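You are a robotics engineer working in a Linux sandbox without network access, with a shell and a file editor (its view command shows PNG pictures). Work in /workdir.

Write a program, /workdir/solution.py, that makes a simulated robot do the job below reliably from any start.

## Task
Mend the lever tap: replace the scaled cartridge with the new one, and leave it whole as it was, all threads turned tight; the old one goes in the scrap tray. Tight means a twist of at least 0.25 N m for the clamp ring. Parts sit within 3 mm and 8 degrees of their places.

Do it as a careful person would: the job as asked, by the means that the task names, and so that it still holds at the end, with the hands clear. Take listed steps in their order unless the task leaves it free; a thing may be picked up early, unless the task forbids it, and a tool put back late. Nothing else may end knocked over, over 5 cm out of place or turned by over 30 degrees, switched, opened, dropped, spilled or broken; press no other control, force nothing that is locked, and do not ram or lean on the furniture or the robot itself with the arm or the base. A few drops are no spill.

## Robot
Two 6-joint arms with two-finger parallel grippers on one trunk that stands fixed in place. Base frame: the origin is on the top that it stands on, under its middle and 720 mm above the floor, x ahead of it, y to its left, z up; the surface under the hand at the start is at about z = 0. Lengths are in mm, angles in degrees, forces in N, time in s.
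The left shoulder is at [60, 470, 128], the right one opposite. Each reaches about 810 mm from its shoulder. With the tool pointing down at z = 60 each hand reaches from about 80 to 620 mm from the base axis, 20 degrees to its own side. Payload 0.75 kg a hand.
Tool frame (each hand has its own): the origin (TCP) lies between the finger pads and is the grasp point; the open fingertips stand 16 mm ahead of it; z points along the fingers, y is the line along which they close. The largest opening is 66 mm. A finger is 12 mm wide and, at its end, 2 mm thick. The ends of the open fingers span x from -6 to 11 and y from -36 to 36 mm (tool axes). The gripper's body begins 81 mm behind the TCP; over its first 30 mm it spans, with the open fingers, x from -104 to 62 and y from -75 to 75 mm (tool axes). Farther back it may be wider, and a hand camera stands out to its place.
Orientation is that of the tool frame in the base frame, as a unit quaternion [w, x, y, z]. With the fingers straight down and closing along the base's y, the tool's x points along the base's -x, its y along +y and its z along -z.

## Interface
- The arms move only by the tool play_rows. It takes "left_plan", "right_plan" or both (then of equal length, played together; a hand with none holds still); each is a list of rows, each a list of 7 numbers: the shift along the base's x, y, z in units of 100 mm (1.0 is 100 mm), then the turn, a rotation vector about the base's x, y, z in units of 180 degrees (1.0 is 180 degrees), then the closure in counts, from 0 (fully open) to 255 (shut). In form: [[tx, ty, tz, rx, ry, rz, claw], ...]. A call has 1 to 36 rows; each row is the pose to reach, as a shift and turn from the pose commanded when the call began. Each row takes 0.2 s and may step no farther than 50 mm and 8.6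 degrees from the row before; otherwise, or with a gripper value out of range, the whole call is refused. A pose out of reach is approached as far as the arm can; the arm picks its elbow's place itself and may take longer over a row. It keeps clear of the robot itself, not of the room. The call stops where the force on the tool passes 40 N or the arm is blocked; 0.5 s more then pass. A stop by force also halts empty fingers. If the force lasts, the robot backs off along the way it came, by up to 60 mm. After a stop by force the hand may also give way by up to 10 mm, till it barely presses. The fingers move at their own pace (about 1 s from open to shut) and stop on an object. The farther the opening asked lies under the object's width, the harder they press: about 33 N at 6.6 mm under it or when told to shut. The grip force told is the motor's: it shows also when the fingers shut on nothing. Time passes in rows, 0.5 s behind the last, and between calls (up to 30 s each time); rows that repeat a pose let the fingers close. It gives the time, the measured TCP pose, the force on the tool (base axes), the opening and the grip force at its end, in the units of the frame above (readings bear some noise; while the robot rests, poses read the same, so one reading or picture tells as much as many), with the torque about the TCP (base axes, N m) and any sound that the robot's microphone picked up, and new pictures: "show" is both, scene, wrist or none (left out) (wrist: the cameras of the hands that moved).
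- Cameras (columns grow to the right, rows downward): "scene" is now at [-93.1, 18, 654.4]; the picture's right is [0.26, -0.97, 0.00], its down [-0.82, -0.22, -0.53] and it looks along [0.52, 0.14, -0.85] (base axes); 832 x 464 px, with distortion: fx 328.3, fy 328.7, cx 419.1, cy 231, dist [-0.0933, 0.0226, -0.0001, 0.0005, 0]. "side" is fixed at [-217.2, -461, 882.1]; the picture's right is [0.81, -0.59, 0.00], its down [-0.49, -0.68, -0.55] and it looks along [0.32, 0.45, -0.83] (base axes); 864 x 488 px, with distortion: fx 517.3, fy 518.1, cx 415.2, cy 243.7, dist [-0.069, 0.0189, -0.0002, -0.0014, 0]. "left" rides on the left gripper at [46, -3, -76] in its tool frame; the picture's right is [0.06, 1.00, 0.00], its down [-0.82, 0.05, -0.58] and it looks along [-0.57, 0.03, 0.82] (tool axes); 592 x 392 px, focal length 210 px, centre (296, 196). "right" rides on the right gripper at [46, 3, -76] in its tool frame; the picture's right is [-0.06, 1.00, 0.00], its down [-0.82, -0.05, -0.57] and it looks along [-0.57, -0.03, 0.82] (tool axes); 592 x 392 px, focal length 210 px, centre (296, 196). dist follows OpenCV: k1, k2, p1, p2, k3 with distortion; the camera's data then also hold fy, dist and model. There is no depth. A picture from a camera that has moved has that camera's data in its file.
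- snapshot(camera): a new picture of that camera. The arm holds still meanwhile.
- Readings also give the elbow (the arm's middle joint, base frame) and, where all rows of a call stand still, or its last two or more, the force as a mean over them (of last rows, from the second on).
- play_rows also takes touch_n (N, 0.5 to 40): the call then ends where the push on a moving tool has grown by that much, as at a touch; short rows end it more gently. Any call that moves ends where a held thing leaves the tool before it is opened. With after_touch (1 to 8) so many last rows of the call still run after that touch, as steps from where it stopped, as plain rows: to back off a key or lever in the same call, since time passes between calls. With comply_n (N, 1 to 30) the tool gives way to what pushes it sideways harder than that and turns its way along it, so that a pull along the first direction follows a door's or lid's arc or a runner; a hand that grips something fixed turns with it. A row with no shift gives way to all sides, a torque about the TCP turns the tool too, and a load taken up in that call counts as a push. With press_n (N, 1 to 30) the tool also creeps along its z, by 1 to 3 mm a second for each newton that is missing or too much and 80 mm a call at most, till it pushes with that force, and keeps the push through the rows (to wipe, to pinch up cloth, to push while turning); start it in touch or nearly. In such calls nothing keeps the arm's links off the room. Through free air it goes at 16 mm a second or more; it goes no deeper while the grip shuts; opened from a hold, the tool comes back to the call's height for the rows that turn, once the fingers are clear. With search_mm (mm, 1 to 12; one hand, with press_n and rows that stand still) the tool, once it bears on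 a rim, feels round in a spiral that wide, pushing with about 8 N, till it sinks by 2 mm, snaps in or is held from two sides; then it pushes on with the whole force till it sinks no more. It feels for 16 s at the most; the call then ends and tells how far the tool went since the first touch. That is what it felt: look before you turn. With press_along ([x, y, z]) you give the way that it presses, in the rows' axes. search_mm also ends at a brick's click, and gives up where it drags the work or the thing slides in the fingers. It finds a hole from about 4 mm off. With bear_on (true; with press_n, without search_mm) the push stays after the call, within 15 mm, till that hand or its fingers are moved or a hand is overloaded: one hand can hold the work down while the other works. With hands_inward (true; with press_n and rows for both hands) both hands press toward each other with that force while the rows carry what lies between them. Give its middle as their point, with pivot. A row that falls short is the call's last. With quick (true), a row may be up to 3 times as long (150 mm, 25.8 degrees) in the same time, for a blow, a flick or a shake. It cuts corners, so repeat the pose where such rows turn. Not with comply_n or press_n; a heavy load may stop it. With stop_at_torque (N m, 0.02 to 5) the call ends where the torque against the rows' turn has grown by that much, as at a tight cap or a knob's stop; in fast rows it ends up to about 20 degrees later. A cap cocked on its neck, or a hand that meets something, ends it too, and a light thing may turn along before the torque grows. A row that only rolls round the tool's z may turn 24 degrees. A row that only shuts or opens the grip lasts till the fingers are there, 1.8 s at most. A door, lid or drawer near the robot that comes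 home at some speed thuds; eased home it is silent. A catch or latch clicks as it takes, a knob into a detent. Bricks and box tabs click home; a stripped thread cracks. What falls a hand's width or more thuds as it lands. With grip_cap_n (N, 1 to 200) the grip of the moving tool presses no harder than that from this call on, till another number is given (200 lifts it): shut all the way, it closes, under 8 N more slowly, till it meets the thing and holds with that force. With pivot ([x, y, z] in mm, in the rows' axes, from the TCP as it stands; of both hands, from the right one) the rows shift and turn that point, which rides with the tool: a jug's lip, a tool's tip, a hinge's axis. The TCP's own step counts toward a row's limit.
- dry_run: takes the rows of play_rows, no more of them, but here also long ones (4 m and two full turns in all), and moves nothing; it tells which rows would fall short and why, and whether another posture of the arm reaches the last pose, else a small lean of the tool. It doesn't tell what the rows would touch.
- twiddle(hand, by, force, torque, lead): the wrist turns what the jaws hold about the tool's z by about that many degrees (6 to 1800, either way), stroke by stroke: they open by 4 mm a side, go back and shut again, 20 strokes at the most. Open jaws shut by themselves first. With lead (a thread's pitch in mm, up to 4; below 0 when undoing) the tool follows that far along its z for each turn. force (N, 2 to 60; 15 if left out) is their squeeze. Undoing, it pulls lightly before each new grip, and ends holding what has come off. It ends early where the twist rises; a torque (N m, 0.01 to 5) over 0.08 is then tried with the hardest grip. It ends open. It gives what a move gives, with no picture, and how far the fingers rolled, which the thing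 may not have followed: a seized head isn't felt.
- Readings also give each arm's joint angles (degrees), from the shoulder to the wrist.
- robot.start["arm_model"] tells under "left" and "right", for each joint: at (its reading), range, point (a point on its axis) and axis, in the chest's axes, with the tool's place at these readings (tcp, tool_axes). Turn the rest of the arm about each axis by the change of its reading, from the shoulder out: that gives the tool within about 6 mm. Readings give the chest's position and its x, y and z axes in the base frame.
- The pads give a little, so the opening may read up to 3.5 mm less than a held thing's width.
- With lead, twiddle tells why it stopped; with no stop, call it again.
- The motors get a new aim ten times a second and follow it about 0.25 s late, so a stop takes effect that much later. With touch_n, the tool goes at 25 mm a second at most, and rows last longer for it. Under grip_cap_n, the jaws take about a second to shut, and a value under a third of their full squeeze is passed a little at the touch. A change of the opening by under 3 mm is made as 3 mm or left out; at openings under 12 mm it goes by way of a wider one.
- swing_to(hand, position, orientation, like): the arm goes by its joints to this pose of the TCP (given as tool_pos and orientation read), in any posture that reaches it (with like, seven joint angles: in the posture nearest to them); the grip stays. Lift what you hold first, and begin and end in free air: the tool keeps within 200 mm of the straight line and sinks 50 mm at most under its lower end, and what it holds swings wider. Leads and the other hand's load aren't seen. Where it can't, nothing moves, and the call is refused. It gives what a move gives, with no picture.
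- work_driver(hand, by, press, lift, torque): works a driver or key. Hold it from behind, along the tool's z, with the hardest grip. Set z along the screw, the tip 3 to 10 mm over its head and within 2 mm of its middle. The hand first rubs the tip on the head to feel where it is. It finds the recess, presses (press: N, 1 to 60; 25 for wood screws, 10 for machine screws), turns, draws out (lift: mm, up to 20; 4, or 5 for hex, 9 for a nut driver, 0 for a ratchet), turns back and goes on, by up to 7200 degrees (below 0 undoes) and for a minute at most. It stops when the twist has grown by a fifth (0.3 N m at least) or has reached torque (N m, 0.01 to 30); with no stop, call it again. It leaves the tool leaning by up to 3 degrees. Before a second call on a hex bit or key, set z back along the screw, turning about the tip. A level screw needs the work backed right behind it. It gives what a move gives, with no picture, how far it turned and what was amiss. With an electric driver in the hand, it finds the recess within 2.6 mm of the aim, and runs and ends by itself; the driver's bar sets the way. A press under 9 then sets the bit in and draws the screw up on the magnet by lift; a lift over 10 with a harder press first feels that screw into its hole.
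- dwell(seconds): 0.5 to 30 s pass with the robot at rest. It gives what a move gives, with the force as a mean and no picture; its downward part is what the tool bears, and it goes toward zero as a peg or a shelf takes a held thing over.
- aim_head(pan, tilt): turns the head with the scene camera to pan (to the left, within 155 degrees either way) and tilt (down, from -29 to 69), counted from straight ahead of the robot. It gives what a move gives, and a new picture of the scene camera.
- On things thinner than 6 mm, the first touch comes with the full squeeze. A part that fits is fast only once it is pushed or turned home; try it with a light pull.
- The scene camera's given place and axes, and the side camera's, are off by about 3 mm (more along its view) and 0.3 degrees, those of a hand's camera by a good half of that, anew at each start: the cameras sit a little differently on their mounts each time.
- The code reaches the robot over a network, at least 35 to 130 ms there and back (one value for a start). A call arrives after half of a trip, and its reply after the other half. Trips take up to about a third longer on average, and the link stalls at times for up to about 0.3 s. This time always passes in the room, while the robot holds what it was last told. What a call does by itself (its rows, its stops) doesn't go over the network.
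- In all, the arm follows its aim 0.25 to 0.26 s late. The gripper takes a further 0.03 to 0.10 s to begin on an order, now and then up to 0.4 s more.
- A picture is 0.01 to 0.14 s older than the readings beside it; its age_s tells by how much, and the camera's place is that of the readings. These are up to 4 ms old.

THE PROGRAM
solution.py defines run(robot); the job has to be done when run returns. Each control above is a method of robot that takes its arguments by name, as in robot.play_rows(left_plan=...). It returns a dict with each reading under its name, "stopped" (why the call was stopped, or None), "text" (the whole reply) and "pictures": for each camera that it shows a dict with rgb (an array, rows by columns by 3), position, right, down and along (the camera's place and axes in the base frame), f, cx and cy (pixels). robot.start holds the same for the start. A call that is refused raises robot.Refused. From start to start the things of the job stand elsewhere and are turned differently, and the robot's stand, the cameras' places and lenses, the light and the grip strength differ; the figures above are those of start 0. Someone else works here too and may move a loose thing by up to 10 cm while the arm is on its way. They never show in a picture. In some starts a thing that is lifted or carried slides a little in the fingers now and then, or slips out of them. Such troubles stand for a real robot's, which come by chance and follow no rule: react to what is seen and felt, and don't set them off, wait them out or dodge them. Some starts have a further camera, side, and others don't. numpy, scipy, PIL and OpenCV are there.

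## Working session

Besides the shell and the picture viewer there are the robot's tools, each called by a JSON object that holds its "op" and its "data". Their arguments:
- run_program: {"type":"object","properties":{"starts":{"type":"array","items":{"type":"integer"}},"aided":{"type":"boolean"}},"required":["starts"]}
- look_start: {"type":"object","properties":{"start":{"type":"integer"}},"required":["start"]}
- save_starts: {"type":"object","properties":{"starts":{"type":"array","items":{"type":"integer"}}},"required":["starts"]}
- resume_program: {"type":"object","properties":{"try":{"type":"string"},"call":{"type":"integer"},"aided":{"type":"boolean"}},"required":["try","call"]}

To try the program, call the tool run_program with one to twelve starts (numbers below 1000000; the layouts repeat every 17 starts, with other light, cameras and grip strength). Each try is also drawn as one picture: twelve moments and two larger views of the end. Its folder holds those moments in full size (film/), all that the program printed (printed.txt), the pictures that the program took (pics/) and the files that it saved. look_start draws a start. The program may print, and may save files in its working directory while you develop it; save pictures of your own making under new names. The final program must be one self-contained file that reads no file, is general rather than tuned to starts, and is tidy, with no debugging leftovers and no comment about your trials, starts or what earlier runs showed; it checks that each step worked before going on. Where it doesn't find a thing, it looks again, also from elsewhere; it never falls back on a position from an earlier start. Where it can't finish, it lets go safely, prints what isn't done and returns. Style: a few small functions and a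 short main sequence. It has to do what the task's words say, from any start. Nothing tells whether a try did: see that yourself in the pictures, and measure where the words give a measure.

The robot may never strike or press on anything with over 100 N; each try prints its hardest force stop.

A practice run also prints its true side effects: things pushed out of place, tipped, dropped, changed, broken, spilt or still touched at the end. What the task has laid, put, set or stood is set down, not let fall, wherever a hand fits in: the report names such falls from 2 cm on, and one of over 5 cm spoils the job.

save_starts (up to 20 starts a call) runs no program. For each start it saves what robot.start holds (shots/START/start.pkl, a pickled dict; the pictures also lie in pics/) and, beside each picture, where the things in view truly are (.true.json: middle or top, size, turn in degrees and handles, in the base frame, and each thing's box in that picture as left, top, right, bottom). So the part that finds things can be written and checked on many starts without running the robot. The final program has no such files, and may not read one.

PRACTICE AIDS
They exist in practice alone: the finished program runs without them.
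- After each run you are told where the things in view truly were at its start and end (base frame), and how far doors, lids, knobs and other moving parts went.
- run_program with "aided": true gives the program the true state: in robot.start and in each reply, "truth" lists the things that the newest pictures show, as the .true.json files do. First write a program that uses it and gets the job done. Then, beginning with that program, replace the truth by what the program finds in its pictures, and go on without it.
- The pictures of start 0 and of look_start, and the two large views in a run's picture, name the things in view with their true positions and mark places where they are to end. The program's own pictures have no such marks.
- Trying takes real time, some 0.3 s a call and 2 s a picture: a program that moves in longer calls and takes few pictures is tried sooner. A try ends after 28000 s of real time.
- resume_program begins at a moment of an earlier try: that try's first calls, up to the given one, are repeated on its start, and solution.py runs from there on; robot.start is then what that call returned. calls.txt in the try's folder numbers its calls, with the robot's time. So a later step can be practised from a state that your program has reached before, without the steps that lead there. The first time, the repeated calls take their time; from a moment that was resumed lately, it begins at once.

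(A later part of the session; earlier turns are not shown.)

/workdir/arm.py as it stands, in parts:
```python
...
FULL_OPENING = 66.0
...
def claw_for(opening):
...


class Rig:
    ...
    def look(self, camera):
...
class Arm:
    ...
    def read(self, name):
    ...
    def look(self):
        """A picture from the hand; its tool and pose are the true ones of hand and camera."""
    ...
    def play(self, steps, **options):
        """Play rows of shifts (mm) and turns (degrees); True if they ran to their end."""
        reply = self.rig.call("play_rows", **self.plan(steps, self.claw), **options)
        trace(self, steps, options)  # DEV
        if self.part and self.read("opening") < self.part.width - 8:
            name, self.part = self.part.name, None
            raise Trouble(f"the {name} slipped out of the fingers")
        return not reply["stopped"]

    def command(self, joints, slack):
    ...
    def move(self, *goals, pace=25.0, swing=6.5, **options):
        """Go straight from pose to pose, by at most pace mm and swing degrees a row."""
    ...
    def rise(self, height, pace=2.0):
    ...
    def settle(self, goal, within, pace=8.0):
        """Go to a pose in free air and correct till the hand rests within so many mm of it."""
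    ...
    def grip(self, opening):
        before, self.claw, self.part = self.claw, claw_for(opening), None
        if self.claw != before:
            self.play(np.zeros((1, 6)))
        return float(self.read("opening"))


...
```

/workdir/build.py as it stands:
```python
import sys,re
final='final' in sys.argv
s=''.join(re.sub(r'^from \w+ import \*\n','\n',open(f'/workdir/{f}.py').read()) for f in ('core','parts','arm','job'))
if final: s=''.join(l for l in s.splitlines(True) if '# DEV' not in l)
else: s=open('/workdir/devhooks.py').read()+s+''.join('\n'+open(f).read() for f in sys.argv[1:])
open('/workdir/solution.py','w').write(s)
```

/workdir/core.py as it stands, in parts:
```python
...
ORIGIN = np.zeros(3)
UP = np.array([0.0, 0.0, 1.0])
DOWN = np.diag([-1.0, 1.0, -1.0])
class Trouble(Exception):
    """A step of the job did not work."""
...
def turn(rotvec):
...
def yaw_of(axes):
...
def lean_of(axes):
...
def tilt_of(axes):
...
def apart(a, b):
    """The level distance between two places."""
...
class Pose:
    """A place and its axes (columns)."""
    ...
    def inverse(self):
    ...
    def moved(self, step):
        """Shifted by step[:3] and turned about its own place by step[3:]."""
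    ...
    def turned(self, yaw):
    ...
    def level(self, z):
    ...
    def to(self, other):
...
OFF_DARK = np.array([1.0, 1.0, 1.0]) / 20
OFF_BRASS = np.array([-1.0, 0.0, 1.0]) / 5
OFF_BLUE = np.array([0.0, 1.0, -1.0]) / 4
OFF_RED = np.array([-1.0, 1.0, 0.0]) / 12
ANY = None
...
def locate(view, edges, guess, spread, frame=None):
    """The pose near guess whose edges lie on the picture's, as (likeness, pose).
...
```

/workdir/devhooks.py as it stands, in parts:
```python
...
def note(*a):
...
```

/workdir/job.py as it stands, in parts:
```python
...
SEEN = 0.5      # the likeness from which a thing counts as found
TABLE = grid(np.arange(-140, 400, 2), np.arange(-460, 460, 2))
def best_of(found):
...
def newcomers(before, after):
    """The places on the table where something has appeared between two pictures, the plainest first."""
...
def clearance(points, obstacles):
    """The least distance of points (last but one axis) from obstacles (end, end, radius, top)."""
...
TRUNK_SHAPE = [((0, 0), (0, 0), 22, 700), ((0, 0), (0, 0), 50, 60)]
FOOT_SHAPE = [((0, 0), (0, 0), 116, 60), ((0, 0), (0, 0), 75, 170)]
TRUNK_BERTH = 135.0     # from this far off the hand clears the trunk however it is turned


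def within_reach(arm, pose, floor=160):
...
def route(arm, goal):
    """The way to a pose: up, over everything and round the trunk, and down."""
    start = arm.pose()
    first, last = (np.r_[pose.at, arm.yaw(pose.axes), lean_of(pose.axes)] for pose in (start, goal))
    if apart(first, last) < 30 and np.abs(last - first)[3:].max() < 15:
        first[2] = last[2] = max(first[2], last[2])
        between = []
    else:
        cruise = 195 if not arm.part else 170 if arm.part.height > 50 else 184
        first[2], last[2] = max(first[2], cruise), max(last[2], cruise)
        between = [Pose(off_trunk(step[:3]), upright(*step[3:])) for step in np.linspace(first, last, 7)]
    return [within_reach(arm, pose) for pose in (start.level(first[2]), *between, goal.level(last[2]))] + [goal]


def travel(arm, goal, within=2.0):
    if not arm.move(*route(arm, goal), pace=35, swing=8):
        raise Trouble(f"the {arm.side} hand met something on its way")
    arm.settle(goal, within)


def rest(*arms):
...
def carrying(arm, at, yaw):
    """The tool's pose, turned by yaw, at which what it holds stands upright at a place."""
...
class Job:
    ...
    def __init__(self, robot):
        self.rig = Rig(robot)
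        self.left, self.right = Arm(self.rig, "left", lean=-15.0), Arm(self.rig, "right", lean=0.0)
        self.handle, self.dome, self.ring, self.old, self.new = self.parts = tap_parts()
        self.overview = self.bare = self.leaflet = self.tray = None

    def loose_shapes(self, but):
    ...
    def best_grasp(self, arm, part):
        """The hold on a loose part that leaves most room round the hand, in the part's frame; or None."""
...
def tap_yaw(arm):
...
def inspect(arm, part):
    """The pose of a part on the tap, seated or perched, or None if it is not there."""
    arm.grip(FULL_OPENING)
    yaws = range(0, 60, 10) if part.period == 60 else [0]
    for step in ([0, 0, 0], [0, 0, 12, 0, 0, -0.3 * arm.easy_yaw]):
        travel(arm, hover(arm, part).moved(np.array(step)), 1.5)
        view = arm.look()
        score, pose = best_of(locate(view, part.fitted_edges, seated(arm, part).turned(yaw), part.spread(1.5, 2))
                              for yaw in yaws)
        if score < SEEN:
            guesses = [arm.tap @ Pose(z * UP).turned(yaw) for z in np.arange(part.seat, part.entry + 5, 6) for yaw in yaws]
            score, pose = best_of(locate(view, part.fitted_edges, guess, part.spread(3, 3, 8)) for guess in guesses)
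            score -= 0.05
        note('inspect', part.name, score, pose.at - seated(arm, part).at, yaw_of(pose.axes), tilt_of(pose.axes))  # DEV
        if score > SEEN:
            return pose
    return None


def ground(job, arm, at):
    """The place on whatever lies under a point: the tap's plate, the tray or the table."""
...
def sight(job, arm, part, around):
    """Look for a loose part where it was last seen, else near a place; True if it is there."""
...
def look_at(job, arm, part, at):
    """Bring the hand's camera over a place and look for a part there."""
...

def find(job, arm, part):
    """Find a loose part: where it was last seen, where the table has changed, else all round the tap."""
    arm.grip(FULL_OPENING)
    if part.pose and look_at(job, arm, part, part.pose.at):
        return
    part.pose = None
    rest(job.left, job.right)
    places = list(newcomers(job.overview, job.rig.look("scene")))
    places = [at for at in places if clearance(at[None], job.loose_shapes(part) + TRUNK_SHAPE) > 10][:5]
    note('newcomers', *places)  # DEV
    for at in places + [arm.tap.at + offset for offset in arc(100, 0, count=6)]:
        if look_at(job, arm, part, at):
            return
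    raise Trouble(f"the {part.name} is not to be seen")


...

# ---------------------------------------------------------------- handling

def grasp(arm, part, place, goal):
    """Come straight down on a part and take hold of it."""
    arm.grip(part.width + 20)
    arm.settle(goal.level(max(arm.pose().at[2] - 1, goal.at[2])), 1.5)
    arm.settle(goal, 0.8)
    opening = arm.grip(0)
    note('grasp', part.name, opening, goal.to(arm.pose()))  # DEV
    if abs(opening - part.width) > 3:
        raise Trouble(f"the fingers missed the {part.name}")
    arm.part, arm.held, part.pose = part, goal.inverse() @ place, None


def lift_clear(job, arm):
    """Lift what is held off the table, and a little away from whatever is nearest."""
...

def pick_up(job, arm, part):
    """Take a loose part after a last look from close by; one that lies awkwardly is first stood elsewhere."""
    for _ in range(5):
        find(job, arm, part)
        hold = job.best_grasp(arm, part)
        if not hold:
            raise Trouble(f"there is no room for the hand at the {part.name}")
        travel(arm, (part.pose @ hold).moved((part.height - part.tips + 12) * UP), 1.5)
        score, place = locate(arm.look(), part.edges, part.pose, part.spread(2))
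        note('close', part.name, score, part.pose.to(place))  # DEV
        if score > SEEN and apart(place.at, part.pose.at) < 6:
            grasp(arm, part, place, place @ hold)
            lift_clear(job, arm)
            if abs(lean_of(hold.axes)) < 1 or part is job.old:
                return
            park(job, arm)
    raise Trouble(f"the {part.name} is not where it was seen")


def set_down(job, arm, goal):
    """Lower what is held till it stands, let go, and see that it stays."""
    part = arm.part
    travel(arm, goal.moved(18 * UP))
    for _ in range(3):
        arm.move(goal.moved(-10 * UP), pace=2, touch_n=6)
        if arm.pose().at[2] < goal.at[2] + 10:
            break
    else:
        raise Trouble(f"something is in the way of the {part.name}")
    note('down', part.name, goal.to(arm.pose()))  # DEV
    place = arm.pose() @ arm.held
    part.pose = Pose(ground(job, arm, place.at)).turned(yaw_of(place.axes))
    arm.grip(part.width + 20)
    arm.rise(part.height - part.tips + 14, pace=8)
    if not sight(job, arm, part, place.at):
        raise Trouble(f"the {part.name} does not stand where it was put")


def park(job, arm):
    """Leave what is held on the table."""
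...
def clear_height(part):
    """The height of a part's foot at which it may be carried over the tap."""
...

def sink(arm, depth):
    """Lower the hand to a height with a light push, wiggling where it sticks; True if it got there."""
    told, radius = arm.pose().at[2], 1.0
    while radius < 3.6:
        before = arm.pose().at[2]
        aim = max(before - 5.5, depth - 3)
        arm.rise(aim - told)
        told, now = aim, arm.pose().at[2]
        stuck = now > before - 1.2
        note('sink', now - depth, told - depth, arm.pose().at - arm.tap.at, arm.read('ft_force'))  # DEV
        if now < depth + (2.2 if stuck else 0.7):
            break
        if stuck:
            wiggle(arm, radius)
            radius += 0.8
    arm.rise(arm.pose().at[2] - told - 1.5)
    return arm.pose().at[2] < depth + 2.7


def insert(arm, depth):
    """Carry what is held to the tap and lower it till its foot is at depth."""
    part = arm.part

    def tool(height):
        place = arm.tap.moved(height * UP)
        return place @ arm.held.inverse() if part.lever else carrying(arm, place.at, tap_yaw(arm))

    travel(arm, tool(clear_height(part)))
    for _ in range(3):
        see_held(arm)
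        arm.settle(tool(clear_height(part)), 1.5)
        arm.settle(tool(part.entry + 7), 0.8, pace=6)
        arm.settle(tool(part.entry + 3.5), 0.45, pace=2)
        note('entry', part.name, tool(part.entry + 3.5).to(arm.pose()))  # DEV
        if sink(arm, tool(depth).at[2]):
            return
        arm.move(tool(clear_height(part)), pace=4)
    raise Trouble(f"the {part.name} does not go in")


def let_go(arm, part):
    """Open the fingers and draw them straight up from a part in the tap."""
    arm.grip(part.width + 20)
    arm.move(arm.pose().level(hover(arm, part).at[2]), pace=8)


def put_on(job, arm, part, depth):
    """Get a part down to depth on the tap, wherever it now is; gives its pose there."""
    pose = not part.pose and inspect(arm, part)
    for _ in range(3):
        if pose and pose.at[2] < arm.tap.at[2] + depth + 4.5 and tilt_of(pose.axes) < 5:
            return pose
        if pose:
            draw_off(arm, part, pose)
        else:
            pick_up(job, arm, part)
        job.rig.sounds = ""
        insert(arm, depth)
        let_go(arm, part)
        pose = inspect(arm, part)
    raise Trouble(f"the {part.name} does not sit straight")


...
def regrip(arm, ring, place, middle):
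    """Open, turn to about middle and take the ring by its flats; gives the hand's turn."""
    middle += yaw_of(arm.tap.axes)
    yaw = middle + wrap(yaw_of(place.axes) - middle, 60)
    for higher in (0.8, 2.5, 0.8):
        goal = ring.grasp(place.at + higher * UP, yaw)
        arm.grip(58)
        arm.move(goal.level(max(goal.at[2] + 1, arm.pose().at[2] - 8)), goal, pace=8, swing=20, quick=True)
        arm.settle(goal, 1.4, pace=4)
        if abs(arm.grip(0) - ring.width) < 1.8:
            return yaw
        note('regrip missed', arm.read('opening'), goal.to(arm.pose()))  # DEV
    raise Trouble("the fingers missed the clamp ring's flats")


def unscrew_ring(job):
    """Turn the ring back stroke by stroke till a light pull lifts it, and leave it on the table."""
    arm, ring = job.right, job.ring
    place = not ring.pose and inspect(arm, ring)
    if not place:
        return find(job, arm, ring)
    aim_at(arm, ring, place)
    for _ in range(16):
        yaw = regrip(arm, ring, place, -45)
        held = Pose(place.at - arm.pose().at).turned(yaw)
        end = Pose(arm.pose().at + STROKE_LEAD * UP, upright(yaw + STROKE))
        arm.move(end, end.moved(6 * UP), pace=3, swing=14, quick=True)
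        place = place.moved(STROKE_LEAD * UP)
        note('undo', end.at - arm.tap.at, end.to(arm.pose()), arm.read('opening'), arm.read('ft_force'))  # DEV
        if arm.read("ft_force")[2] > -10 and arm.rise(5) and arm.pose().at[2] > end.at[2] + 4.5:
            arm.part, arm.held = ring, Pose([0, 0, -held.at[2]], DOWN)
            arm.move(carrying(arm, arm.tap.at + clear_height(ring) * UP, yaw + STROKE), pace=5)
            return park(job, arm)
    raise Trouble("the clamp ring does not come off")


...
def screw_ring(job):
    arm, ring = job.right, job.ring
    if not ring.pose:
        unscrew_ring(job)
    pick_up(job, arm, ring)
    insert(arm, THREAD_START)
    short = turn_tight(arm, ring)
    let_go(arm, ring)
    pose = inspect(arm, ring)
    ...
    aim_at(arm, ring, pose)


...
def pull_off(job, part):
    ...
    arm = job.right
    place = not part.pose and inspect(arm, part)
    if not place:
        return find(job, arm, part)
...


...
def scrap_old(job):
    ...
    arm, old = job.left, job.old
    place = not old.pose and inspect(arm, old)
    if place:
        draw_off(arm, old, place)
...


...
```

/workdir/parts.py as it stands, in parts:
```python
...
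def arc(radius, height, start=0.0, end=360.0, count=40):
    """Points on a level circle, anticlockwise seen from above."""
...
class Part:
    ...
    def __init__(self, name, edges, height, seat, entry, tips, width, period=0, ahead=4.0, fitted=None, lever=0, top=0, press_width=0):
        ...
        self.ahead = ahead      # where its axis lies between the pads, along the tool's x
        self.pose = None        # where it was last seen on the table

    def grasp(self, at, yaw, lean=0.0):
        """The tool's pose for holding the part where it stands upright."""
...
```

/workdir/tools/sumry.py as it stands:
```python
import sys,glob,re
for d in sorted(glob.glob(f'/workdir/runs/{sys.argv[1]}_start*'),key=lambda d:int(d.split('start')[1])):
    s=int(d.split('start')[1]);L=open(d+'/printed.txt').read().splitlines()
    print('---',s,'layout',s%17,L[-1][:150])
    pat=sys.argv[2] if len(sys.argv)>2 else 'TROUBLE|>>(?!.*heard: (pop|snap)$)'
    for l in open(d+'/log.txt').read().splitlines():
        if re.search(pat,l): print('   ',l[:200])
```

```bash
cd /workdir && cp core.py old/core_v2.py && cp parts.py old/parts_v2.py && python3 - <<'EOF'
import re
def sub(f, a, b, n=1):
    s=open(f).read(); assert s.count(a)>=1, (f,a); assert n!=1 or s.count(a)==1,(f,a,s.count(a)); open(f,'w').write(s.replace(a,b))
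sub('core.py','''OFF_BRASS = np.array([-1.0, 0.0, 1.0]) / 5
OFF_BLUE = np.array([0.0, 1.0, -1.0]) / 4
''','')
sub('parts.py','''        self.pose = None        # where it was last seen on the table
''','''        self.pose = None        # where it was last seen on the table
        self.on_tap = True      # whether it may be on the tap
''')
sub('arm.py','''            name, self.part = self.part.name, None
            raise Trouble(f"the {name} slipped out of the fingers")
        return not reply["stopped"]
''','''            raise Trouble(f"the {self.release().name} slipped out of the fingers")
        return not reply["stopped"]

    def release(self):
        """Take note that the held part leaves the fingers here; gives the part."""
        part, self.part, place = self.part, None, self.pose() @ self.held
        part.on_tap = apart(place.at, self.tap.at) < 45
        part.pose = None if part.on_tap else Pose(place.at).level(0).turned(yaw_of(place.axes))
        return part
''')
sub('arm.py','''        before, self.claw, self.part = self.claw, claw_for(opening), None
''','''        if self.part:
            self.release()
        before, self.claw = self.claw, claw_for(opening)
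''')
sub('job.py','''        cruise = 195 if not arm.part else 170 if arm.part.height > 50 else 184
        first[2], last[2] = max(first[2], cruise), max(last[2], cruise)
''','''        cruise = CRUISE + (min(tilt_of(DOWN @ arm.held.axes), 30) if arm.part else 0)
        first[2], last[2] = max(first[2], cruise), max(last[2], cruise)
''')
sub('job.py','''TRUNK_BERTH = 135.0     # from this far off the hand clears the trunk however it is turned
''','''TRUNK_BERTH = 135.0     # from this far off the hand clears the trunk however it is turned
CRUISE = 195.0          # at this height the hand and what it holds clear the tap
''')
sub('job.py','pace=35, swing=8):','pace=30 if arm.part else 35, swing=8):')
sub('job.py','''        self.overview = self.bare = self.leaflet = self.tray = None
''','''        self.new.on_tap = False
        self.overview = self.bare = self.leaflet = self.tray = None
''')
sub('job.py','''    """The pose of a part on the tap, seated or perched, or None if it is not there."""
    arm.grip(FULL_OPENING)
''','''    """The pose of a part on the tap, seated or perched, or None if it is not there."""
    if not part.on_tap:
        return None
    arm.grip(FULL_OPENING)
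''')
sub('job.py','''        if score > SEEN:
            return pose
    return None
''','''        if score > SEEN:
            return pose
    part.on_tap = False
    return None
''')
s=open('job.py').read()
a=s.index('def find(job, arm, part):'); b=s.index('# ---------------------------------------------------------------- handling')
s=s[:a]+'''def likely_places(job, arm, part):
    """Where to look for a loose part: where it was last, where the table has changed, then all round."""
    last = (part.pose or arm.tap).at
    if part.pose:
        yield last
    rest(job.left, job.right)
    changed = newcomers(job.overview, job.rig.look("scene"))
    changed = [at for at in changed if clearance(at[None], job.loose_shapes(part) + TRUNK_SHAPE) > 10][:5]
    note('newcomers', *changed)  # DEV
    yield from changed
    yield from sorted(TABLE[20::55, 10::55].reshape(-1, 3), key=lambda at: apart(at, last))[:12]


def find(job, arm, part):
    """Find a loose part, and make sure of it by a second look from where it is to be taken; gives the hold."""
    arm.grip(FULL_OPENING)
    for at in likely_places(job, arm, part):
        hold = look_at(job, arm, part, at) and job.best_grasp(arm, part)
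        if hold:
            travel(arm, (part.pose @ hold).moved((part.height - part.tips + 12) * UP), 1.5)
            score, pose = locate(arm.look(), part.edges, part.pose, part.spread(2))
            note('close', part.name, score, part.pose.to(pose))  # DEV
            if score > SEEN and apart(pose.at, part.pose.at) < 6:
                part.pose = pose
                return hold
        part.pose = None
    part.on_tap = True
    raise Trouble(f"the {part.name} is not to be found within reach")


def see_held(arm):
    """Measure how the part lies in the fingers; gives how far it has tipped there."""
    view, part = arm.look(), arm.part
    pads, guess = view.tool @ Pose([4, 0, 11]), view.tool @ arm.held
    spread = np.array([2, 0.15, 2.5, 0.3, 2.5, 3 if part.lever else 0.2])
    score, pose = locate(view, part.edges, guess, spread, pads)
    if score < SEEN + 0.1:
        slides = [pads @ Pose([0, 0, down], turn([0, tip, 0])) @ pads.inverse()
                  for down in (0, 5) for tip in range(-60, 61, 12)]
        other, slid = best_of(locate(view, part.edges, slide @ guess, 1.5 * spread, pads) for slide in slides)
        score, pose = (other, slid) if other > score + 0.06 else (score, pose)
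    note('held', part.name, score, (view.tool.inverse() @ pose).at, arm.held.to(view.tool.inverse() @ pose))  # DEV
    if score < 0.4:
        raise Trouble(f"the {part.name} does not lie in the fingers as it should")
    arm.held = view.tool.inverse() @ pose
    return tilt_of(DOWN @ arm.held.axes)


'''+s[b:]
a=s.index('def pick_up(job, arm, part):'); b=s.index('def set_down(')
s=s[:a]+'''def pick_up(job, arm, part):
    """Take a loose part; one that lies awkwardly is first stood elsewhere."""
    for _ in range(4):
        hold = find(job, arm, part)
        grasp(arm, part, part.pose, part.pose @ hold)
        lift_clear(job, arm)
        if abs(lean_of(hold.axes)) < 1 or part is job.old:
            return
        park(job, arm)
    raise Trouble(f"there is no room to take the {part.name} straight")


'''+s[b:]
open('job.py','w').write(s)
sub('job.py','''    if abs(opening - part.width) > 3:
        raise''','''    if abs(opening - part.width) > 3:
        part.on_tap &= opening > part.width - 6
        raise''')
sub('job.py','''    place = arm.pose() @ arm.held
    part.pose = Pose(ground(job, arm, place.at)).turned(yaw_of(place.axes))
    arm.grip(part.width + 20)
    arm.rise(part.height - part.tips + 14, pace=8)
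    if not sight(job, arm, part, place.at):
''','''    place = arm.pose() @ arm.held
    arm.grip(part.width + 20)
    part.pose = Pose(ground(job, arm, place.at)).turned(yaw_of(place.axes))
    arm.rise(part.height - part.tips + 14, pace=8)
    if not sight(job, arm, part, place.at):
''')
sub('job.py','''def sink(arm, depth):
    """Lower the hand to a height with a light push, wiggling where it sticks; True if it got there."""
    told, radius = arm.pose().at[2], 1.0
    while radius < 3.6:
        before = arm.pose().at[2]
        aim = max(before - 5.5, depth - 3)
        arm.rise(aim - told)
        told, now = aim, arm.pose().at[2]
''','''def sink(arm, goal):
    """Lower the hand to a pose with a light push, wiggling where it sticks; True if it got there."""
    depth, told, radius = goal.at[2], None, 1.0
    while radius < 3.6:
        before = arm.pose().at[2]
        aim = max(before - 5.5, depth - 3)
        arm.move(goal.level(aim) if told is None else arm.pose().moved((aim - told) * UP), pace=2)
        told, now = aim, arm.pose().at[2]
''')
s=open('job.py').read()
a=s.index('def insert(arm, depth):'); b=s.index('def let_go(')
s=s[:a]+'''def insert(arm, depth):
    """Carry what is held to the tap and lower it till its foot is at depth."""
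    part = arm.part

    def tool(height, aside=ORIGIN):
        place = arm.tap.moved(height * UP + aside)
        return place @ arm.held.inverse() if part.lever else carrying(arm, place.at, tap_yaw(arm))

    travel(arm, tool(clear_height(part) + 6))
    for aside in (ORIGIN, ORIGIN, *arc(1.2, 0, count=4)[[0, 2, 1, 3]]):
        if see_held(arm) > 22:
            raise Trouble(f"the {part.name} has tipped in the fingers")
        arm.settle(tool(clear_height(part)), 1.5)
        arm.settle(tool(part.entry + 7, aside), 0.8, pace=6)
        arm.settle(tool(part.entry + 3.5, aside), 0.45, pace=2)
        note('entry', part.name, tool(part.entry + 3.5).to(arm.pose()))  # DEV
        if sink(arm, tool(depth, aside)):
            return
        arm.move(tool(clear_height(part)), pace=4)
    raise Trouble(f"the {part.name} does not go in")


'''+s[b:]
open('job.py','w').write(s)
sub('job.py','pose = not part.pose and inspect(arm, part)','pose = inspect(arm, part)')
sub('job.py','''    place = not ring.pose and inspect(arm, ring)
''','''    place = inspect(arm, ring)
''')
sub('job.py','''    place = not part.pose and inspect(arm, part)
''','''    place = inspect(arm, part)
''')
sub('job.py','''    place = not old.pose and inspect(arm, old)
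''','''    place = inspect(arm, old)
''')
sub('job.py','''    if not ring.pose:
        unscrew_ring(job)
''','''    if ring.on_tap:
        unscrew_ring(job)
''')
sub('job.py','''    raise Trouble("the fingers missed the clamp ring's flats")
''','''    ring.on_tap = arm.read("opening") > ring.width - 6
    raise Trouble("the fingers missed the clamp ring's flats")
''')
EOF
grep -n "on_tap" *.py | grep -v solution; grep -n "def tilt_of" -A2 core.py; sed -n '/^def scrap_old/,/^def fit_cartridge/p' job.py
```

```text
arm.py:101:        part.on_tap = apart(place.at, self.tap.at) < 45
arm.py:102:        part.pose = None if part.on_tap else Pose(place.at).level(0).turned(yaw_of(place.axes))
job.py:139:        self.new.on_tap = False
job.py:249:    if not part.on_tap:
job.py:265:    part.on_tap = False
job.py:329:    part.on_tap = True
job.py:361:        part.on_tap &= opening > part.width - 6
job.py:526:    ring.on_tap = arm.read("opening") > ring.width - 6
job.py:580:    if ring.on_tap:
parts.py:99:        self.on_tap = True      # whether it may be on the tap
40:def tilt_of(axes):
41-    return np.degrees(np.arccos(np.clip(axes[2, 2], -1, 1)))
42-
def scrap_old(job):
    """Lift the old cartridge out and stand it in the scrap tray."""
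    arm, old = job.left, job.old
    place = inspect(arm, old)
    if place:
        draw_off(arm, old, place)
    else:
        find(job, arm, old)
        if ground(job, arm, old.pose.at)[2] != TRAY_FLOOR:
            pick_up(job, arm, old)
    if arm.part:
        over_tray(job, arm)
        set_down(job, arm, carrying(arm, ground(job, arm, job.tray.at), arm.easy_yaw))
    if ground(job, arm, old.pose.at)[2] != TRAY_FLOOR:
        raise Trouble("the old cartridge is not in the scrap tray")
    rest(arm)


def fit_cartridge(job):
```

```bash
cd /workdir && python3 build.py && python3 -c "import solution" && python3 -m pyflakes solution.py 2>/dev/null | head
```

```text
(no output)
```

{"op": "run_program", "data": {"starts": [33,39,25,42,43,44,45,46,47,48,49,50]}}

```text
start 33: the program ran to its end; ended at 947 s after 521 calls; force stops 0; side effects: none; picture: runs/029_start33/film.png
truly, at the start (base frame, mm): new cartridge middle [152.0, -268.0, 37.0], turned -152.0 degrees; dome cover middle [123.0, -70.0, 113.0], turned -90.0 degrees; tap handle middle [123.0, -107.0, 139.0], turned -90.0 degrees; tap scrap top [138.0, 190.0, 4.0], turned -90.0 degrees; lever tap leaflet middle [390.0, -139.0, 133.0], turned -102.0 degrees
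truly, at the end (base frame, mm): new cartridge middle [123.0, -70.0, 104.0], turned 147.0 degrees; clamp ring middle [123.0, -70.0, 106.0], turned -58.0 degrees; dome cover middle [123.0, -70.0, 113.0], turned -89.0 degrees; tap handle middle [-76.0, -58.0, 13.0], turned 130.0 degrees; scaled cartridge middle [136.0, 194.0, 41.0], turned -124.0 degrees; tap scrap top [138.0, 190.0, 4.0], turned -90.0 degrees; lever tap leaflet middle [390.0, -139.0, 133.0], turned -102.0 degrees; scrap tray middle [138.0, 190.0, 14.0], turned -90.0 degrees
Stopped: the right hand did not get to [-48. -91.  56.]. Not done: press the handle on.

start 39: the program ran to its end; ended at 607 s after 383 calls; force stops 0; side effects: none; picture: runs/029_start39/film.png
truly, at the start (base frame, mm): new cartridge middle [35.0, -240.0, 37.0], turned -94.0 degrees; dome cover middle [173.0, -70.0, 113.0], turned -90.0 degrees; tap handle middle [173.0, -107.0, 139.0], turned -90.0 degrees; tap scrap top [188.0, 190.0, 4.0], turned -90.0 degrees; lever tap leaflet middle [427.0, -179.0, 133.0], turned -108.0 degrees
truly, at the end (base frame, mm): new cartridge middle [173.0, -70.0, 104.0], turned -94.0 degrees; dome cover middle [173.0, -70.0, 113.0], turned -87.0 degrees; tap handle middle [174.0, -107.0, 139.0], turned -89.0 degrees; scaled cartridge middle [183.0, 188.0, 41.0], turned -87.0 degrees; tap scrap top [188.0, 190.0, 4.0], turned -90.0 degrees; scrap tray middle [188.0, 190.0, 14.0], turned -90.0 degrees; lever tap leaflet middle [427.0, -179.0, 133.0], turned -108.0 degrees
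The tap is mended.

start 25: the program ran to its end; ended at 714 s after 471 calls; force stops 0; side effects: none; picture: runs/029_start25/film.png
truly, at the start (base frame, mm): new cartridge middle [71.0, -221.0, 37.0], turned -34.0 degrees; dome cover middle [123.0, 30.0, 113.0], turned -90.0 degrees; tap handle middle [123.0, -7.0, 139.0], turned -90.0 degrees; tap scrap top [138.0, 290.0, 4.0], turned -90.0 degrees; lever tap leaflet middle [405.0, 55.0, 133.0], turned -92.0 degrees; scrap tray middle [138.0, 290.0, 14.0], turned -90.0 degrees
truly, at the end (base frame, mm): new cartridge middle [123.0, 30.0, 104.0], turned -31.0 degrees; clamp ring middle [123.0, 30.0, 106.0], turned 61.0 degrees; dome cover middle [123.0, 30.0, 113.0], turned -85.0 degrees; tap handle middle [122.0, -7.0, 139.0], turned -91.0 degrees; scaled cartridge middle [136.0, 287.0, 41.0], turned -86.0 degrees; tap scrap top [138.0, 290.0, 4.0], turned -90.0 degrees; scrap tray middle [138.0, 290.0, 14.0], turned -90.0 degrees; lever tap leaflet middle [405.0, 55.0, 133.0], turned -92.0 degrees
The tap is mended.

start 42: the program ran to its end; ended at 645 s after 416 calls; force stops 0; side effects: none; picture: runs/029_start42/film.png
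truly, at the start (base frame, mm): new cartridge middle [71.0, -221.0, 37.0], turned -34.0 degrees; dome cover middle [123.0, 30.0, 113.0], turned -90.0 degrees; tap handle middle [123.0, -7.0, 139.0], turned -90.0 degrees; tap scrap top [138.0, 290.0, 4.0], turned -90.0 degrees; lever tap leaflet middle [405.0, 55.0, 133.0], turned -92.0 degrees; scrap tray middle [138.0, 290.0, 14.0], turned -90.0 degrees
truly, at the end (base frame, mm): new cartridge middle [123.0, 30.0, 104.0], turned -35.0 degrees; clamp ring middle [123.0, 30.0, 106.0], turned -91.0 degrees; dome cover middle [123.0, 30.0, 113.0], turned -96.0 degrees; tap handle middle [122.0, -7.0, 139.0], turned -92.0 degrees; scaled cartridge middle [139.0, 290.0, 41.0], turned -86.0 degrees; tap scrap top [138.0, 290.0, 4.0], turned -90.0 degrees; scrap tray middle [138.0, 290.0, 14.0], turned -90.0 degrees; lever tap leaflet middle [405.0, 55.0, 133.0], turned -92.0 degrees
The tap is mended.

start 43: the program ran to its end; ended at 798 s after 460 calls; force stops 0; side effects: none; picture: runs/029_start43/film.png
truly, at the start (base frame, mm): new cartridge middle [38.0, -253.0, 37.0], turned 86.0 degrees; dome cover middle [123.0, 30.0, 113.0], turned -90.0 degrees; tap handle middle [123.0, -7.0, 139.0], turned -90.0 degrees; tap scrap top [138.0, 290.0, 4.0], turned -90.0 degrees; lever tap leaflet middle [414.0, 100.0, 133.0], turned -107.0 degrees; scrap tray middle [138.0, 290.0, 14.0], turned -90.0 degrees
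truly, at the end (base frame, mm): new cartridge middle [123.0, 30.0, 104.0], turned 85.0 degrees; clamp ring middle [123.0, 30.0, 106.0], turned 61.0 degrees; dome cover middle [123.0, 30.0, 113.0], turned -91.0 degrees; tap handle middle [123.0, -7.0, 139.0], turned -90.0 degrees; scaled cartridge middle [137.0, 288.0, 41.0], turned -92.0 degrees; tap scrap top [138.0, 290.0, 4.0], turned -90.0 degrees; scrap tray middle [138.0, 290.0, 14.0], turned -90.0 degrees; lever tap leaflet middle [414.0, 100.0, 133.0], turned -107.0 degrees
The tap is mended.

start 44: the program ran to its end; ended at 790 s after 491 calls; force stops 0; side effects: none; picture: runs/029_start44/film.png
truly, at the start (base frame, mm): new cartridge middle [141.0, -245.0, 37.0], turned -66.0 degrees; dome cover middle [173.0, -70.0, 113.0], turned -90.0 degrees; tap handle middle [173.0, -107.0, 139.0], turned -90.0 degrees; tap scrap top [188.0, 190.0, 4.0], turned -90.0 degrees; lever tap leaflet middle [432.0, -174.0, 133.0], turned -102.0 degrees; scrap tray middle [188.0, 190.0, 14.0], turned -90.0 degrees
truly, at the end (base frame, mm): new cartridge middle [173.0, -70.0, 104.0], turned 20.0 degrees; clamp ring middle [173.0, -70.0, 106.0], turned 60.0 degrees; dome cover middle [173.0, -70.0, 113.0], turned -82.0 degrees; tap handle middle [174.0, -107.0, 139.0], turned -89.0 degrees; scaled cartridge middle [183.0, 186.0, 41.0], turned -101.0 degrees; tap scrap top [188.0, 190.0, 4.0], turned -90.0 degrees; scrap tray middle [188.0, 190.0, 14.0], turned -90.0 degrees; lever tap leaflet middle [432.0, -174.0, 133.0], turned -102.0 degrees
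The tap is mended.

start 45: the program ran to its end; ended at 737 s after 465 calls; force stops 0; side effects: none; picture: runs/029_start45/film.png
truly, at the start (base frame, mm): new cartridge middle [220.0, -221.0, 37.0], turned 77.0 degrees; dome cover middle [123.0, -20.0, 113.0], turned -90.0 degrees; tap handle middle [123.0, -57.0, 139.0], turned -90.0 degrees; tap scrap top [138.0, 240.0, 4.0], turned -90.0 degrees; lever tap leaflet middle [425.0, -29.0, 133.0], turned -77.0 degrees; scrap tray middle [138.0, 240.0, 14.0], turned -90.0 degrees
truly, at the end (base frame, mm): new cartridge middle [123.0, -20.0, 104.0], turned 76.0 degrees; dome cover middle [123.0, -20.0, 113.0], turned -92.0 degrees; tap handle middle [122.0, -57.0, 139.0], turned -91.0 degrees; scaled cartridge middle [139.0, 240.0, 41.0], turned -87.0 degrees; tap scrap top [138.0, 240.0, 4.0], turned -90.0 degrees; scrap tray middle [138.0, 240.0, 14.0], turned -90.0 degrees
The tap is mended.

start 46: the program ran to its end; ended at 390 s after 210 calls; force stops 0; side effects: none; picture: runs/029_start46/film.png
truly, at the start (base frame, mm): new cartridge middle [62.0, -56.0, 37.0], turned 88.0 degrees; dome cover middle [173.0, 30.0, 113.0], turned -90.0 degrees; tap handle middle [173.0, -7.0, 139.0], turned -90.0 degrees; tap scrap top [188.0, 290.0, 4.0], turned -90.0 degrees; scrap tray middle [188.0, 290.0, 14.0], turned -90.0 degrees; lever tap leaflet middle [443.0, -62.0, 133.0], turned -107.0 degrees
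truly, at the end (base frame, mm): new cartridge middle [62.0, -56.0, 37.0], turned 88.0 degrees; dome cover middle [173.0, 30.0, 113.0], turned -90.0 degrees; tap handle middle [286.0, -112.0, 16.0], turned -103.0 degrees; scaled cartridge middle [173.0, 30.0, 104.0], turned -90.0 degrees; tap scrap top [188.0, 290.0, 4.0], turned -90.0 degrees; scrap tray middle [188.0, 290.0, 14.0], turned -90.0 degrees; lever tap leaflet middle [470.0, -71.0, 133.0], turned -102.0 degrees
Stopped: the handle is not to be found within reach. Not done: pull the handle off, pull the dome cover off, unscrew the clamp ring, clear the right hand, find the scrap tray, sight the tap with the left hand, scrap the old cartridge, fit the new cartridge, screw the clamp ring tight, press the dome cover on, press the handle on.

start 47: the program ran to its end; ended at 703 s after 424 calls; force stops 0; side effects: none; picture: runs/029_start47/film.png
truly, at the start (base frame, mm): new cartridge middle [47.0, -322.0, 37.0], turned 55.0 degrees; dome cover middle [123.0, 30.0, 113.0], turned -90.0 degrees; tap handle middle [123.0, -7.0, 139.0], turned -90.0 degrees; tap scrap top [138.0, 290.0, 4.0], turned -90.0 degrees; lever tap leaflet middle [417.0, -19.0, 133.0], turned -84.0 degrees; scrap tray middle [138.0, 290.0, 14.0], turned -90.0 degrees
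truly, at the end (base frame, mm): new cartridge middle [123.0, 30.0, 104.0], turned 52.0 degrees; clamp ring middle [123.0, 30.0, 106.0], turned 62.0 degrees; dome cover middle [123.0, 30.0, 113.0], turned -85.0 degrees; tap handle middle [123.0, -7.0, 139.0], turned -90.0 degrees; scaled cartridge middle [135.0, 291.0, 41.0], turned -91.0 degrees; tap scrap top [138.0, 290.0, 4.0], turned -90.0 degrees; scrap tray middle [138.0, 290.0, 14.0], turned -90.0 degrees
The tap is mended.

start 48: the program ran to its end; ended at 656 s after 394 calls; force stops 0; side effects: none; picture: runs/029_start48/film.png
truly, at the start (base frame, mm): new cartridge middle [110.0, -265.0, 37.0], turned 172.0 degrees; dome cover middle [173.0, -20.0, 113.0], turned -90.0 degrees; tap handle middle [173.0, -57.0, 139.0], turned -90.0 degrees; tap scrap top [188.0, 240.0, 4.0], turned -90.0 degrees; lever tap leaflet middle [479.0, 18.0, 133.0], turned -75.0 degrees; scrap tray middle [188.0, 240.0, 14.0], turned -90.0 degrees
truly, at the end (base frame, mm): new cartridge middle [173.0, -20.0, 104.0], turned 164.0 degrees; clamp ring middle [173.0, -20.0, 106.0], turned -52.0 degrees; dome cover middle [173.0, -20.0, 113.0], turned -91.0 degrees; tap handle middle [172.0, -57.0, 139.0], turned -91.0 degrees; scaled cartridge middle [191.0, 239.0, 41.0], turned -87.0 degrees; tap scrap top [188.0, 240.0, 4.0], turned -90.0 degrees; scrap tray middle [188.0, 240.0, 14.0], turned -90.0 degrees
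The tap is mended.

start 49: the program ran to its end; ended at 624 s after 401 calls; force stops 0; side effects: none; picture: runs/029_start49/film.png
truly, at the start (base frame, mm): new cartridge middle [212.0, -251.0, 37.0], turned -8.0 degrees; dome cover middle [173.0, -20.0, 113.0], turned -90.0 degrees; tap handle middle [173.0, -57.0, 139.0], turned -90.0 degrees; tap scrap top [188.0, 240.0, 4.0], turned -90.0 degrees; lever tap leaflet middle [454.0, -74.0, 133.0], turned -74.0 degrees; scrap tray middle [188.0, 240.0, 14.0], turned -90.0 degrees
truly, at the end (base frame, mm): new cartridge middle [173.0, -20.0, 104.0], turned -10.0 degrees; clamp ring middle [173.0, -20.0, 106.0], turned 61.0 degrees; dome cover middle [173.0, -20.0, 113.0], turned -89.0 degrees; tap handle middle [172.0, -57.0, 139.0], turned -92.0 degrees; scaled cartridge middle [191.0, 239.0, 41.0], turned -85.0 degrees; tap scrap top [188.0, 240.0, 4.0], turned -90.0 degrees; scrap tray middle [188.0, 240.0, 14.0], turned -90.0 degrees; lever tap leaflet middle [454.0, -74.0, 133.0], turned -74.0 degrees
The tap is mended.

start 50: the program ran to its end; ended at 505 s after 289 calls; force stops 0; side effects: none; picture: runs/029_start50/film.png
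truly, at the start (base frame, mm): new cartridge middle [152.0, -268.0, 37.0], turned -152.0 degrees; dome cover middle [123.0, -70.0, 113.0], turned -90.0 degrees; tap handle middle [123.0, -107.0, 139.0], turned -90.0 degrees; tap scrap top [138.0, 190.0, 4.0], turned -90.0 degrees; lever tap leaflet middle [390.0, -139.0, 133.0], turned -102.0 degrees
truly, at the end (base frame, mm): new cartridge middle [152.0, -268.0, 37.0], turned -152.0 degrees; clamp ring middle [-64.0, -131.0, 10.0], turned 103.0 degrees; dome cover middle [-64.0, -311.0, 10.0], turned -90.0 degrees; tap handle middle [-4.0, -207.0, 16.0], turned -91.0 degrees; scaled cartridge middle [2.0, 160.0, 37.0], turned -125.0 degrees; tap scrap top [138.0, 190.0, 4.0], turned -90.0 degrees; scrap tray middle [138.0, 190.0, 14.0], turned -90.0 degrees; lever tap leaflet middle [390.0, -139.0, 133.0], turned -102.0 degrees
Stopped: the scrap tray is not where it was seen. Not done: scrap the old cartridge, fit the new cartridge, screw the clamp ring tight, press the dome cover on, press the handle on.
```

```bash
cd /workdir && python3 tools/sumry.py 029 | cut -c1-190
```

```text
--- 25 layout 8 The tap is mended.
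    #228   >> [180.5 -287.2 37.6] stopped in row 4 (right hand): the held thing left the tool
    #228 TROUBLE the clamp ring slipped out of the fingers
--- 33 layout 16 Stopped: the right hand did not get to [-48. -91.  56.]. Not done: press the handle on.
    #24   >> [-1.6 -165.7 83.0] stopped in row 14 (right hand): the held thing left the tool
    #24 TROUBLE the handle slipped out of the fingers
    #164 TROUBLE the scrap tray is not where it was seen
    #387 TROUBLE there is no room on the table for the handle
    #395   >> [-50.3 -99.9 158.1] right hand out of reach, approached as far as the arm can: row 2 (row 2: joint 6 at its end (1 is at the shoulder); short by 21.0 mm and 1.0 degrees)
    #411   >> [-46.5 -91.6 55.7] right hand out of reach, approached as far as the arm can: row 2 (row 2: joint 6 at its end (1 is at the shoulder); short by 3.0 mm and 1.0 degrees)
    #411 TROUBLE the right hand did not get to [-48. -91.  56.]
    #415   >> [-44.6 -91.8 159.7] right hand out of reach, approached as far as the arm can: row 2 (row 2: joint 6 at its end (1 is at the shoulder); short by 35.0 mm and 2.0 degrees)
    #490 TROUBLE the handle is not to be found within reach
    #515   >> [-46.5 -90.7 56.0] right hand out of reach, approached as far as the arm can: row 2 (row 2: joint 6 at its end (1 is at the shoulder); short by 3.0 mm and 1.0 degrees)
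    #515 TROUBLE the right hand did not get to [-48. -91.  56.]
    #518   >> [-44.9 -91.2 151.3] right hand out of reach, approached as far as the arm can: row 14 (row 14: joint 6 at its end (1 is at the shoulder); short by 8.0 mm and 1.0 degrees)
    #519   >> [-44.2 -93.3 160.8] right hand out of reach, approached as far as the arm can: row 2 (row 2: joint 6 at its end (1 is at the shoulder); short by 32.0 mm and 2.0 degrees)
--- 39 layout 5 The tap is mended.
    #195   >> [146.7 -305.8 145.7] stopped in row 5 (right hand): the held thing left the tool
    #195 TROUBLE the clamp ring slipped out of the fingers
--- 42 layout 8 The tap is mended.
    #23   >> [-50.0 -145.1 88.6] heard: thud | stopped in row 21 (right hand): the held thing left the tool
    #23 TROUBLE the handle slipped out of the fingers
--- 43 layout 9 The tap is mended.
--- 44 layout 10 The tap is mended.
    #151 TROUBLE the scrap tray is not where it was seen
    #197 TROUBLE the scrap tray is not where it was seen
--- 45 layout 11 The tap is mended.
--- 46 layout 12 Stopped: the handle is not to be found within reach. Not done: pull the handle off, pull the dome cover off, unscrew the clamp ring, clear the right h
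    #26   >> [157.9 8.2 202.0] heard: thud | stopped in row 5 (right hand): the held thing left the tool
    #26 TROUBLE the handle slipped out of the fingers
    #89 TROUBLE the handle is not to be found within reach
    #151 TROUBLE the handle is not to be found within reach
    #207 TROUBLE the handle is not to be found within reach
--- 47 layout 13 The tap is mended.
--- 48 layout 14 The tap is mended.
--- 49 layout 15 The tap is mended.
--- 50 layout 16 Stopped: the scrap tray is not where it was seen. Not done: scrap the old cartridge, fit the new cartridge, screw the clamp ring tight, press the dome
    #143 TROUBLE the scrap tray is not where it was seen
    #186 TROUBLE the scrap tray is not where it was seen
    #232 TROUBLE the scrap tray is not where it was seen
    #278 TROUBLE the scrap tray is not where it was seen
```

```bash
cd /workdir && cat runs/029_start46/log.txt | cut -c1-200 | head -70
```

```text
#0 == find the tap
#3 survey 0.63 [175.0 34.8 0.1] 0.25
#3 leaflet 0.92 [352.5 -29.5 0.6] -17.16
#3 == sight the tap with the right hand
#11 cal right [-0.7 -2.8 2.9] [-0.9 0.2 -1.1 2.5 0.2 1.9] [173.8 32.6 0.0] [[0.64, 0.78], [0.61, 0.74], [0.56, 0.68], [0.59, 0.72]]
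#11 == pull the handle off
#14 inspect handle 0.63 [0.8 0.0 -2.1] 1.23 0.00
#22 grasp handle 41.30 [0.3 0.1 1.1 0.2 -0.1 0.0]
#23   >> [174.5 36.2 170.7] heard: pop
#23 pull handle [-0.4 -0.5 30.7] 41.3 [-1.5 -8.8 -7.3]
#25 parking handle [50.0 -146.0 18.0] 90.00 19.58
#26   >> [157.9 8.2 202.0] heard: thud | stopped in row 5 (right hand): the held thing left the tool
#26 TROUBLE the handle slipped out of the fingers
#31 inspect handle 0.31 [0.9 -4.7 1.2] 0.35 7.84
#34 inspect handle 0.31 [-1.3 -0.6 4.0] -1.42 4.31
#36 newcomers [228.0 40.0 0.0] [398.0 -4.0 0.0] [362.0 -164.0 0.0] [398.0 -178.0 0.0]
#40 sight handle 0.40 [248.8 58.2 19.7] -167.37
#44 sight handle 0.46 [373.4 -11.3 -0.4] 161.88
#48 sight handle 0.46 [304.3 -147.2 0.2] 143.52
#53 sight handle 0.44 [388.8 -108.0 -0.7] -8.07
#58 sight handle 0.43 [169.9 41.4 18.7] 10.27
#61 sight handle 0.44 [249.6 56.5 19.8] -153.83
#64 sight handle 0.30 [151.4 190.1 19.7] 95.61
#68 sight handle 0.35 [233.6 174.2 19.9] -110.17
#72 sight handle 0.40 [188.9 -151.8 0.1] 179.48
#75 sight handle 0.67 [295.8 -71.3 0.1] -12.62
#78 sight handle 0.41 [-2.1 -17.5 0.8] -90.49
#82 sight handle 0.41 [304.8 26.3 1.0] -89.13
#85 sight handle 0.19 [-52.3 121.9 0.0] 178.86
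#89 sight handle 0.44 [301.8 168.9 0.1] 128.20
#89 TROUBLE the handle is not to be found within reach
#94 inspect handle 0.36 [-0.8 -5.0 -1.7] -3.12 9.68
#96 inspect handle 0.38 [-0.6 -0.7 4.3] 1.80 10.97
#98 newcomers [398.0 -10.0 0.0] [228.0 40.0 0.0] [398.0 -190.0 0.0]
#102 sight handle 0.37 [438.2 -22.7 0.4] 161.43
#106 sight handle 0.43 [215.2 1.3 20.1] 171.56
#110 sight handle 0.39 [460.6 -131.1 -0.3] 149.36
#113 sight handle 0.44 [167.6 25.5 19.9] 10.76
#117 sight handle 0.51 [176.0 29.7 21.2] -5.14
#118 grasp plan handle 64.86 0.00 -5.74
#122 close handle 0.24 [0.3 -5.7 -1.7 0.0 -0.0 -0.7]
#126 sight handle 0.27 [143.7 183.8 19.3] -178.87
#129 sight handle 0.35 [233.9 174.3 19.6] -109.64
#133 sight handle 0.40 [59.0 -50.0 0.3] -165.74
#136 sight handle 0.66 [296.9 -70.9 -0.4] -13.36
#140 sight handle 0.45 [-3.9 -17.5 0.2] -93.29
#143 sight handle 0.37 [304.7 26.1 1.1] -89.21
#147 sight handle 0.19 [-51.9 119.4 0.0] 178.82
#151 sight handle 0.44 [302.0 169.3 0.4] 128.19
#151 TROUBLE the handle is not to be found within reach
#156 inspect handle 0.26 [0.1 -5.6 7.7] -4.06 1.52
#159 inspect handle 0.37 [-0.4 -0.1 -4.0] -0.35 5.73
#161 newcomers [398.0 -10.0 0.0] [228.0 40.0 0.0] [398.0 -190.0 0.0]
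#165 sight handle 0.39 [438.1 -22.4 -0.0] 161.29
#169 sight handle 0.43 [293.4 27.4 19.6] -88.60
#173 sight handle 0.40 [463.7 -130.0 -0.4] 149.27
#177 sight handle 0.45 [167.0 22.1 20.0] 11.59
#180 sight handle 0.44 [249.6 56.2 19.9] -154.12
#183 sight handle 0.29 [143.7 184.0 19.1] -179.21
#186 sight handle 0.36 [234.2 174.1 19.7] -111.60
#190 sight handle 0.42 [59.5 -49.3 -0.6] -92.01
#193 sight handle 0.69 [296.2 -71.2 0.6] -12.92
#196 sight handle 0.44 [-2.8 -17.3 0.1] -90.83
#200 sight handle 0.39 [306.7 26.2 -0.0] -89.74
#203 sight handle 0.19 [-67.4 131.0 -0.2] 179.02
#207 sight handle 0.46 [301.7 169.4 0.2] 128.10
#207 TROUBLE the handle is not to be found within reach
```

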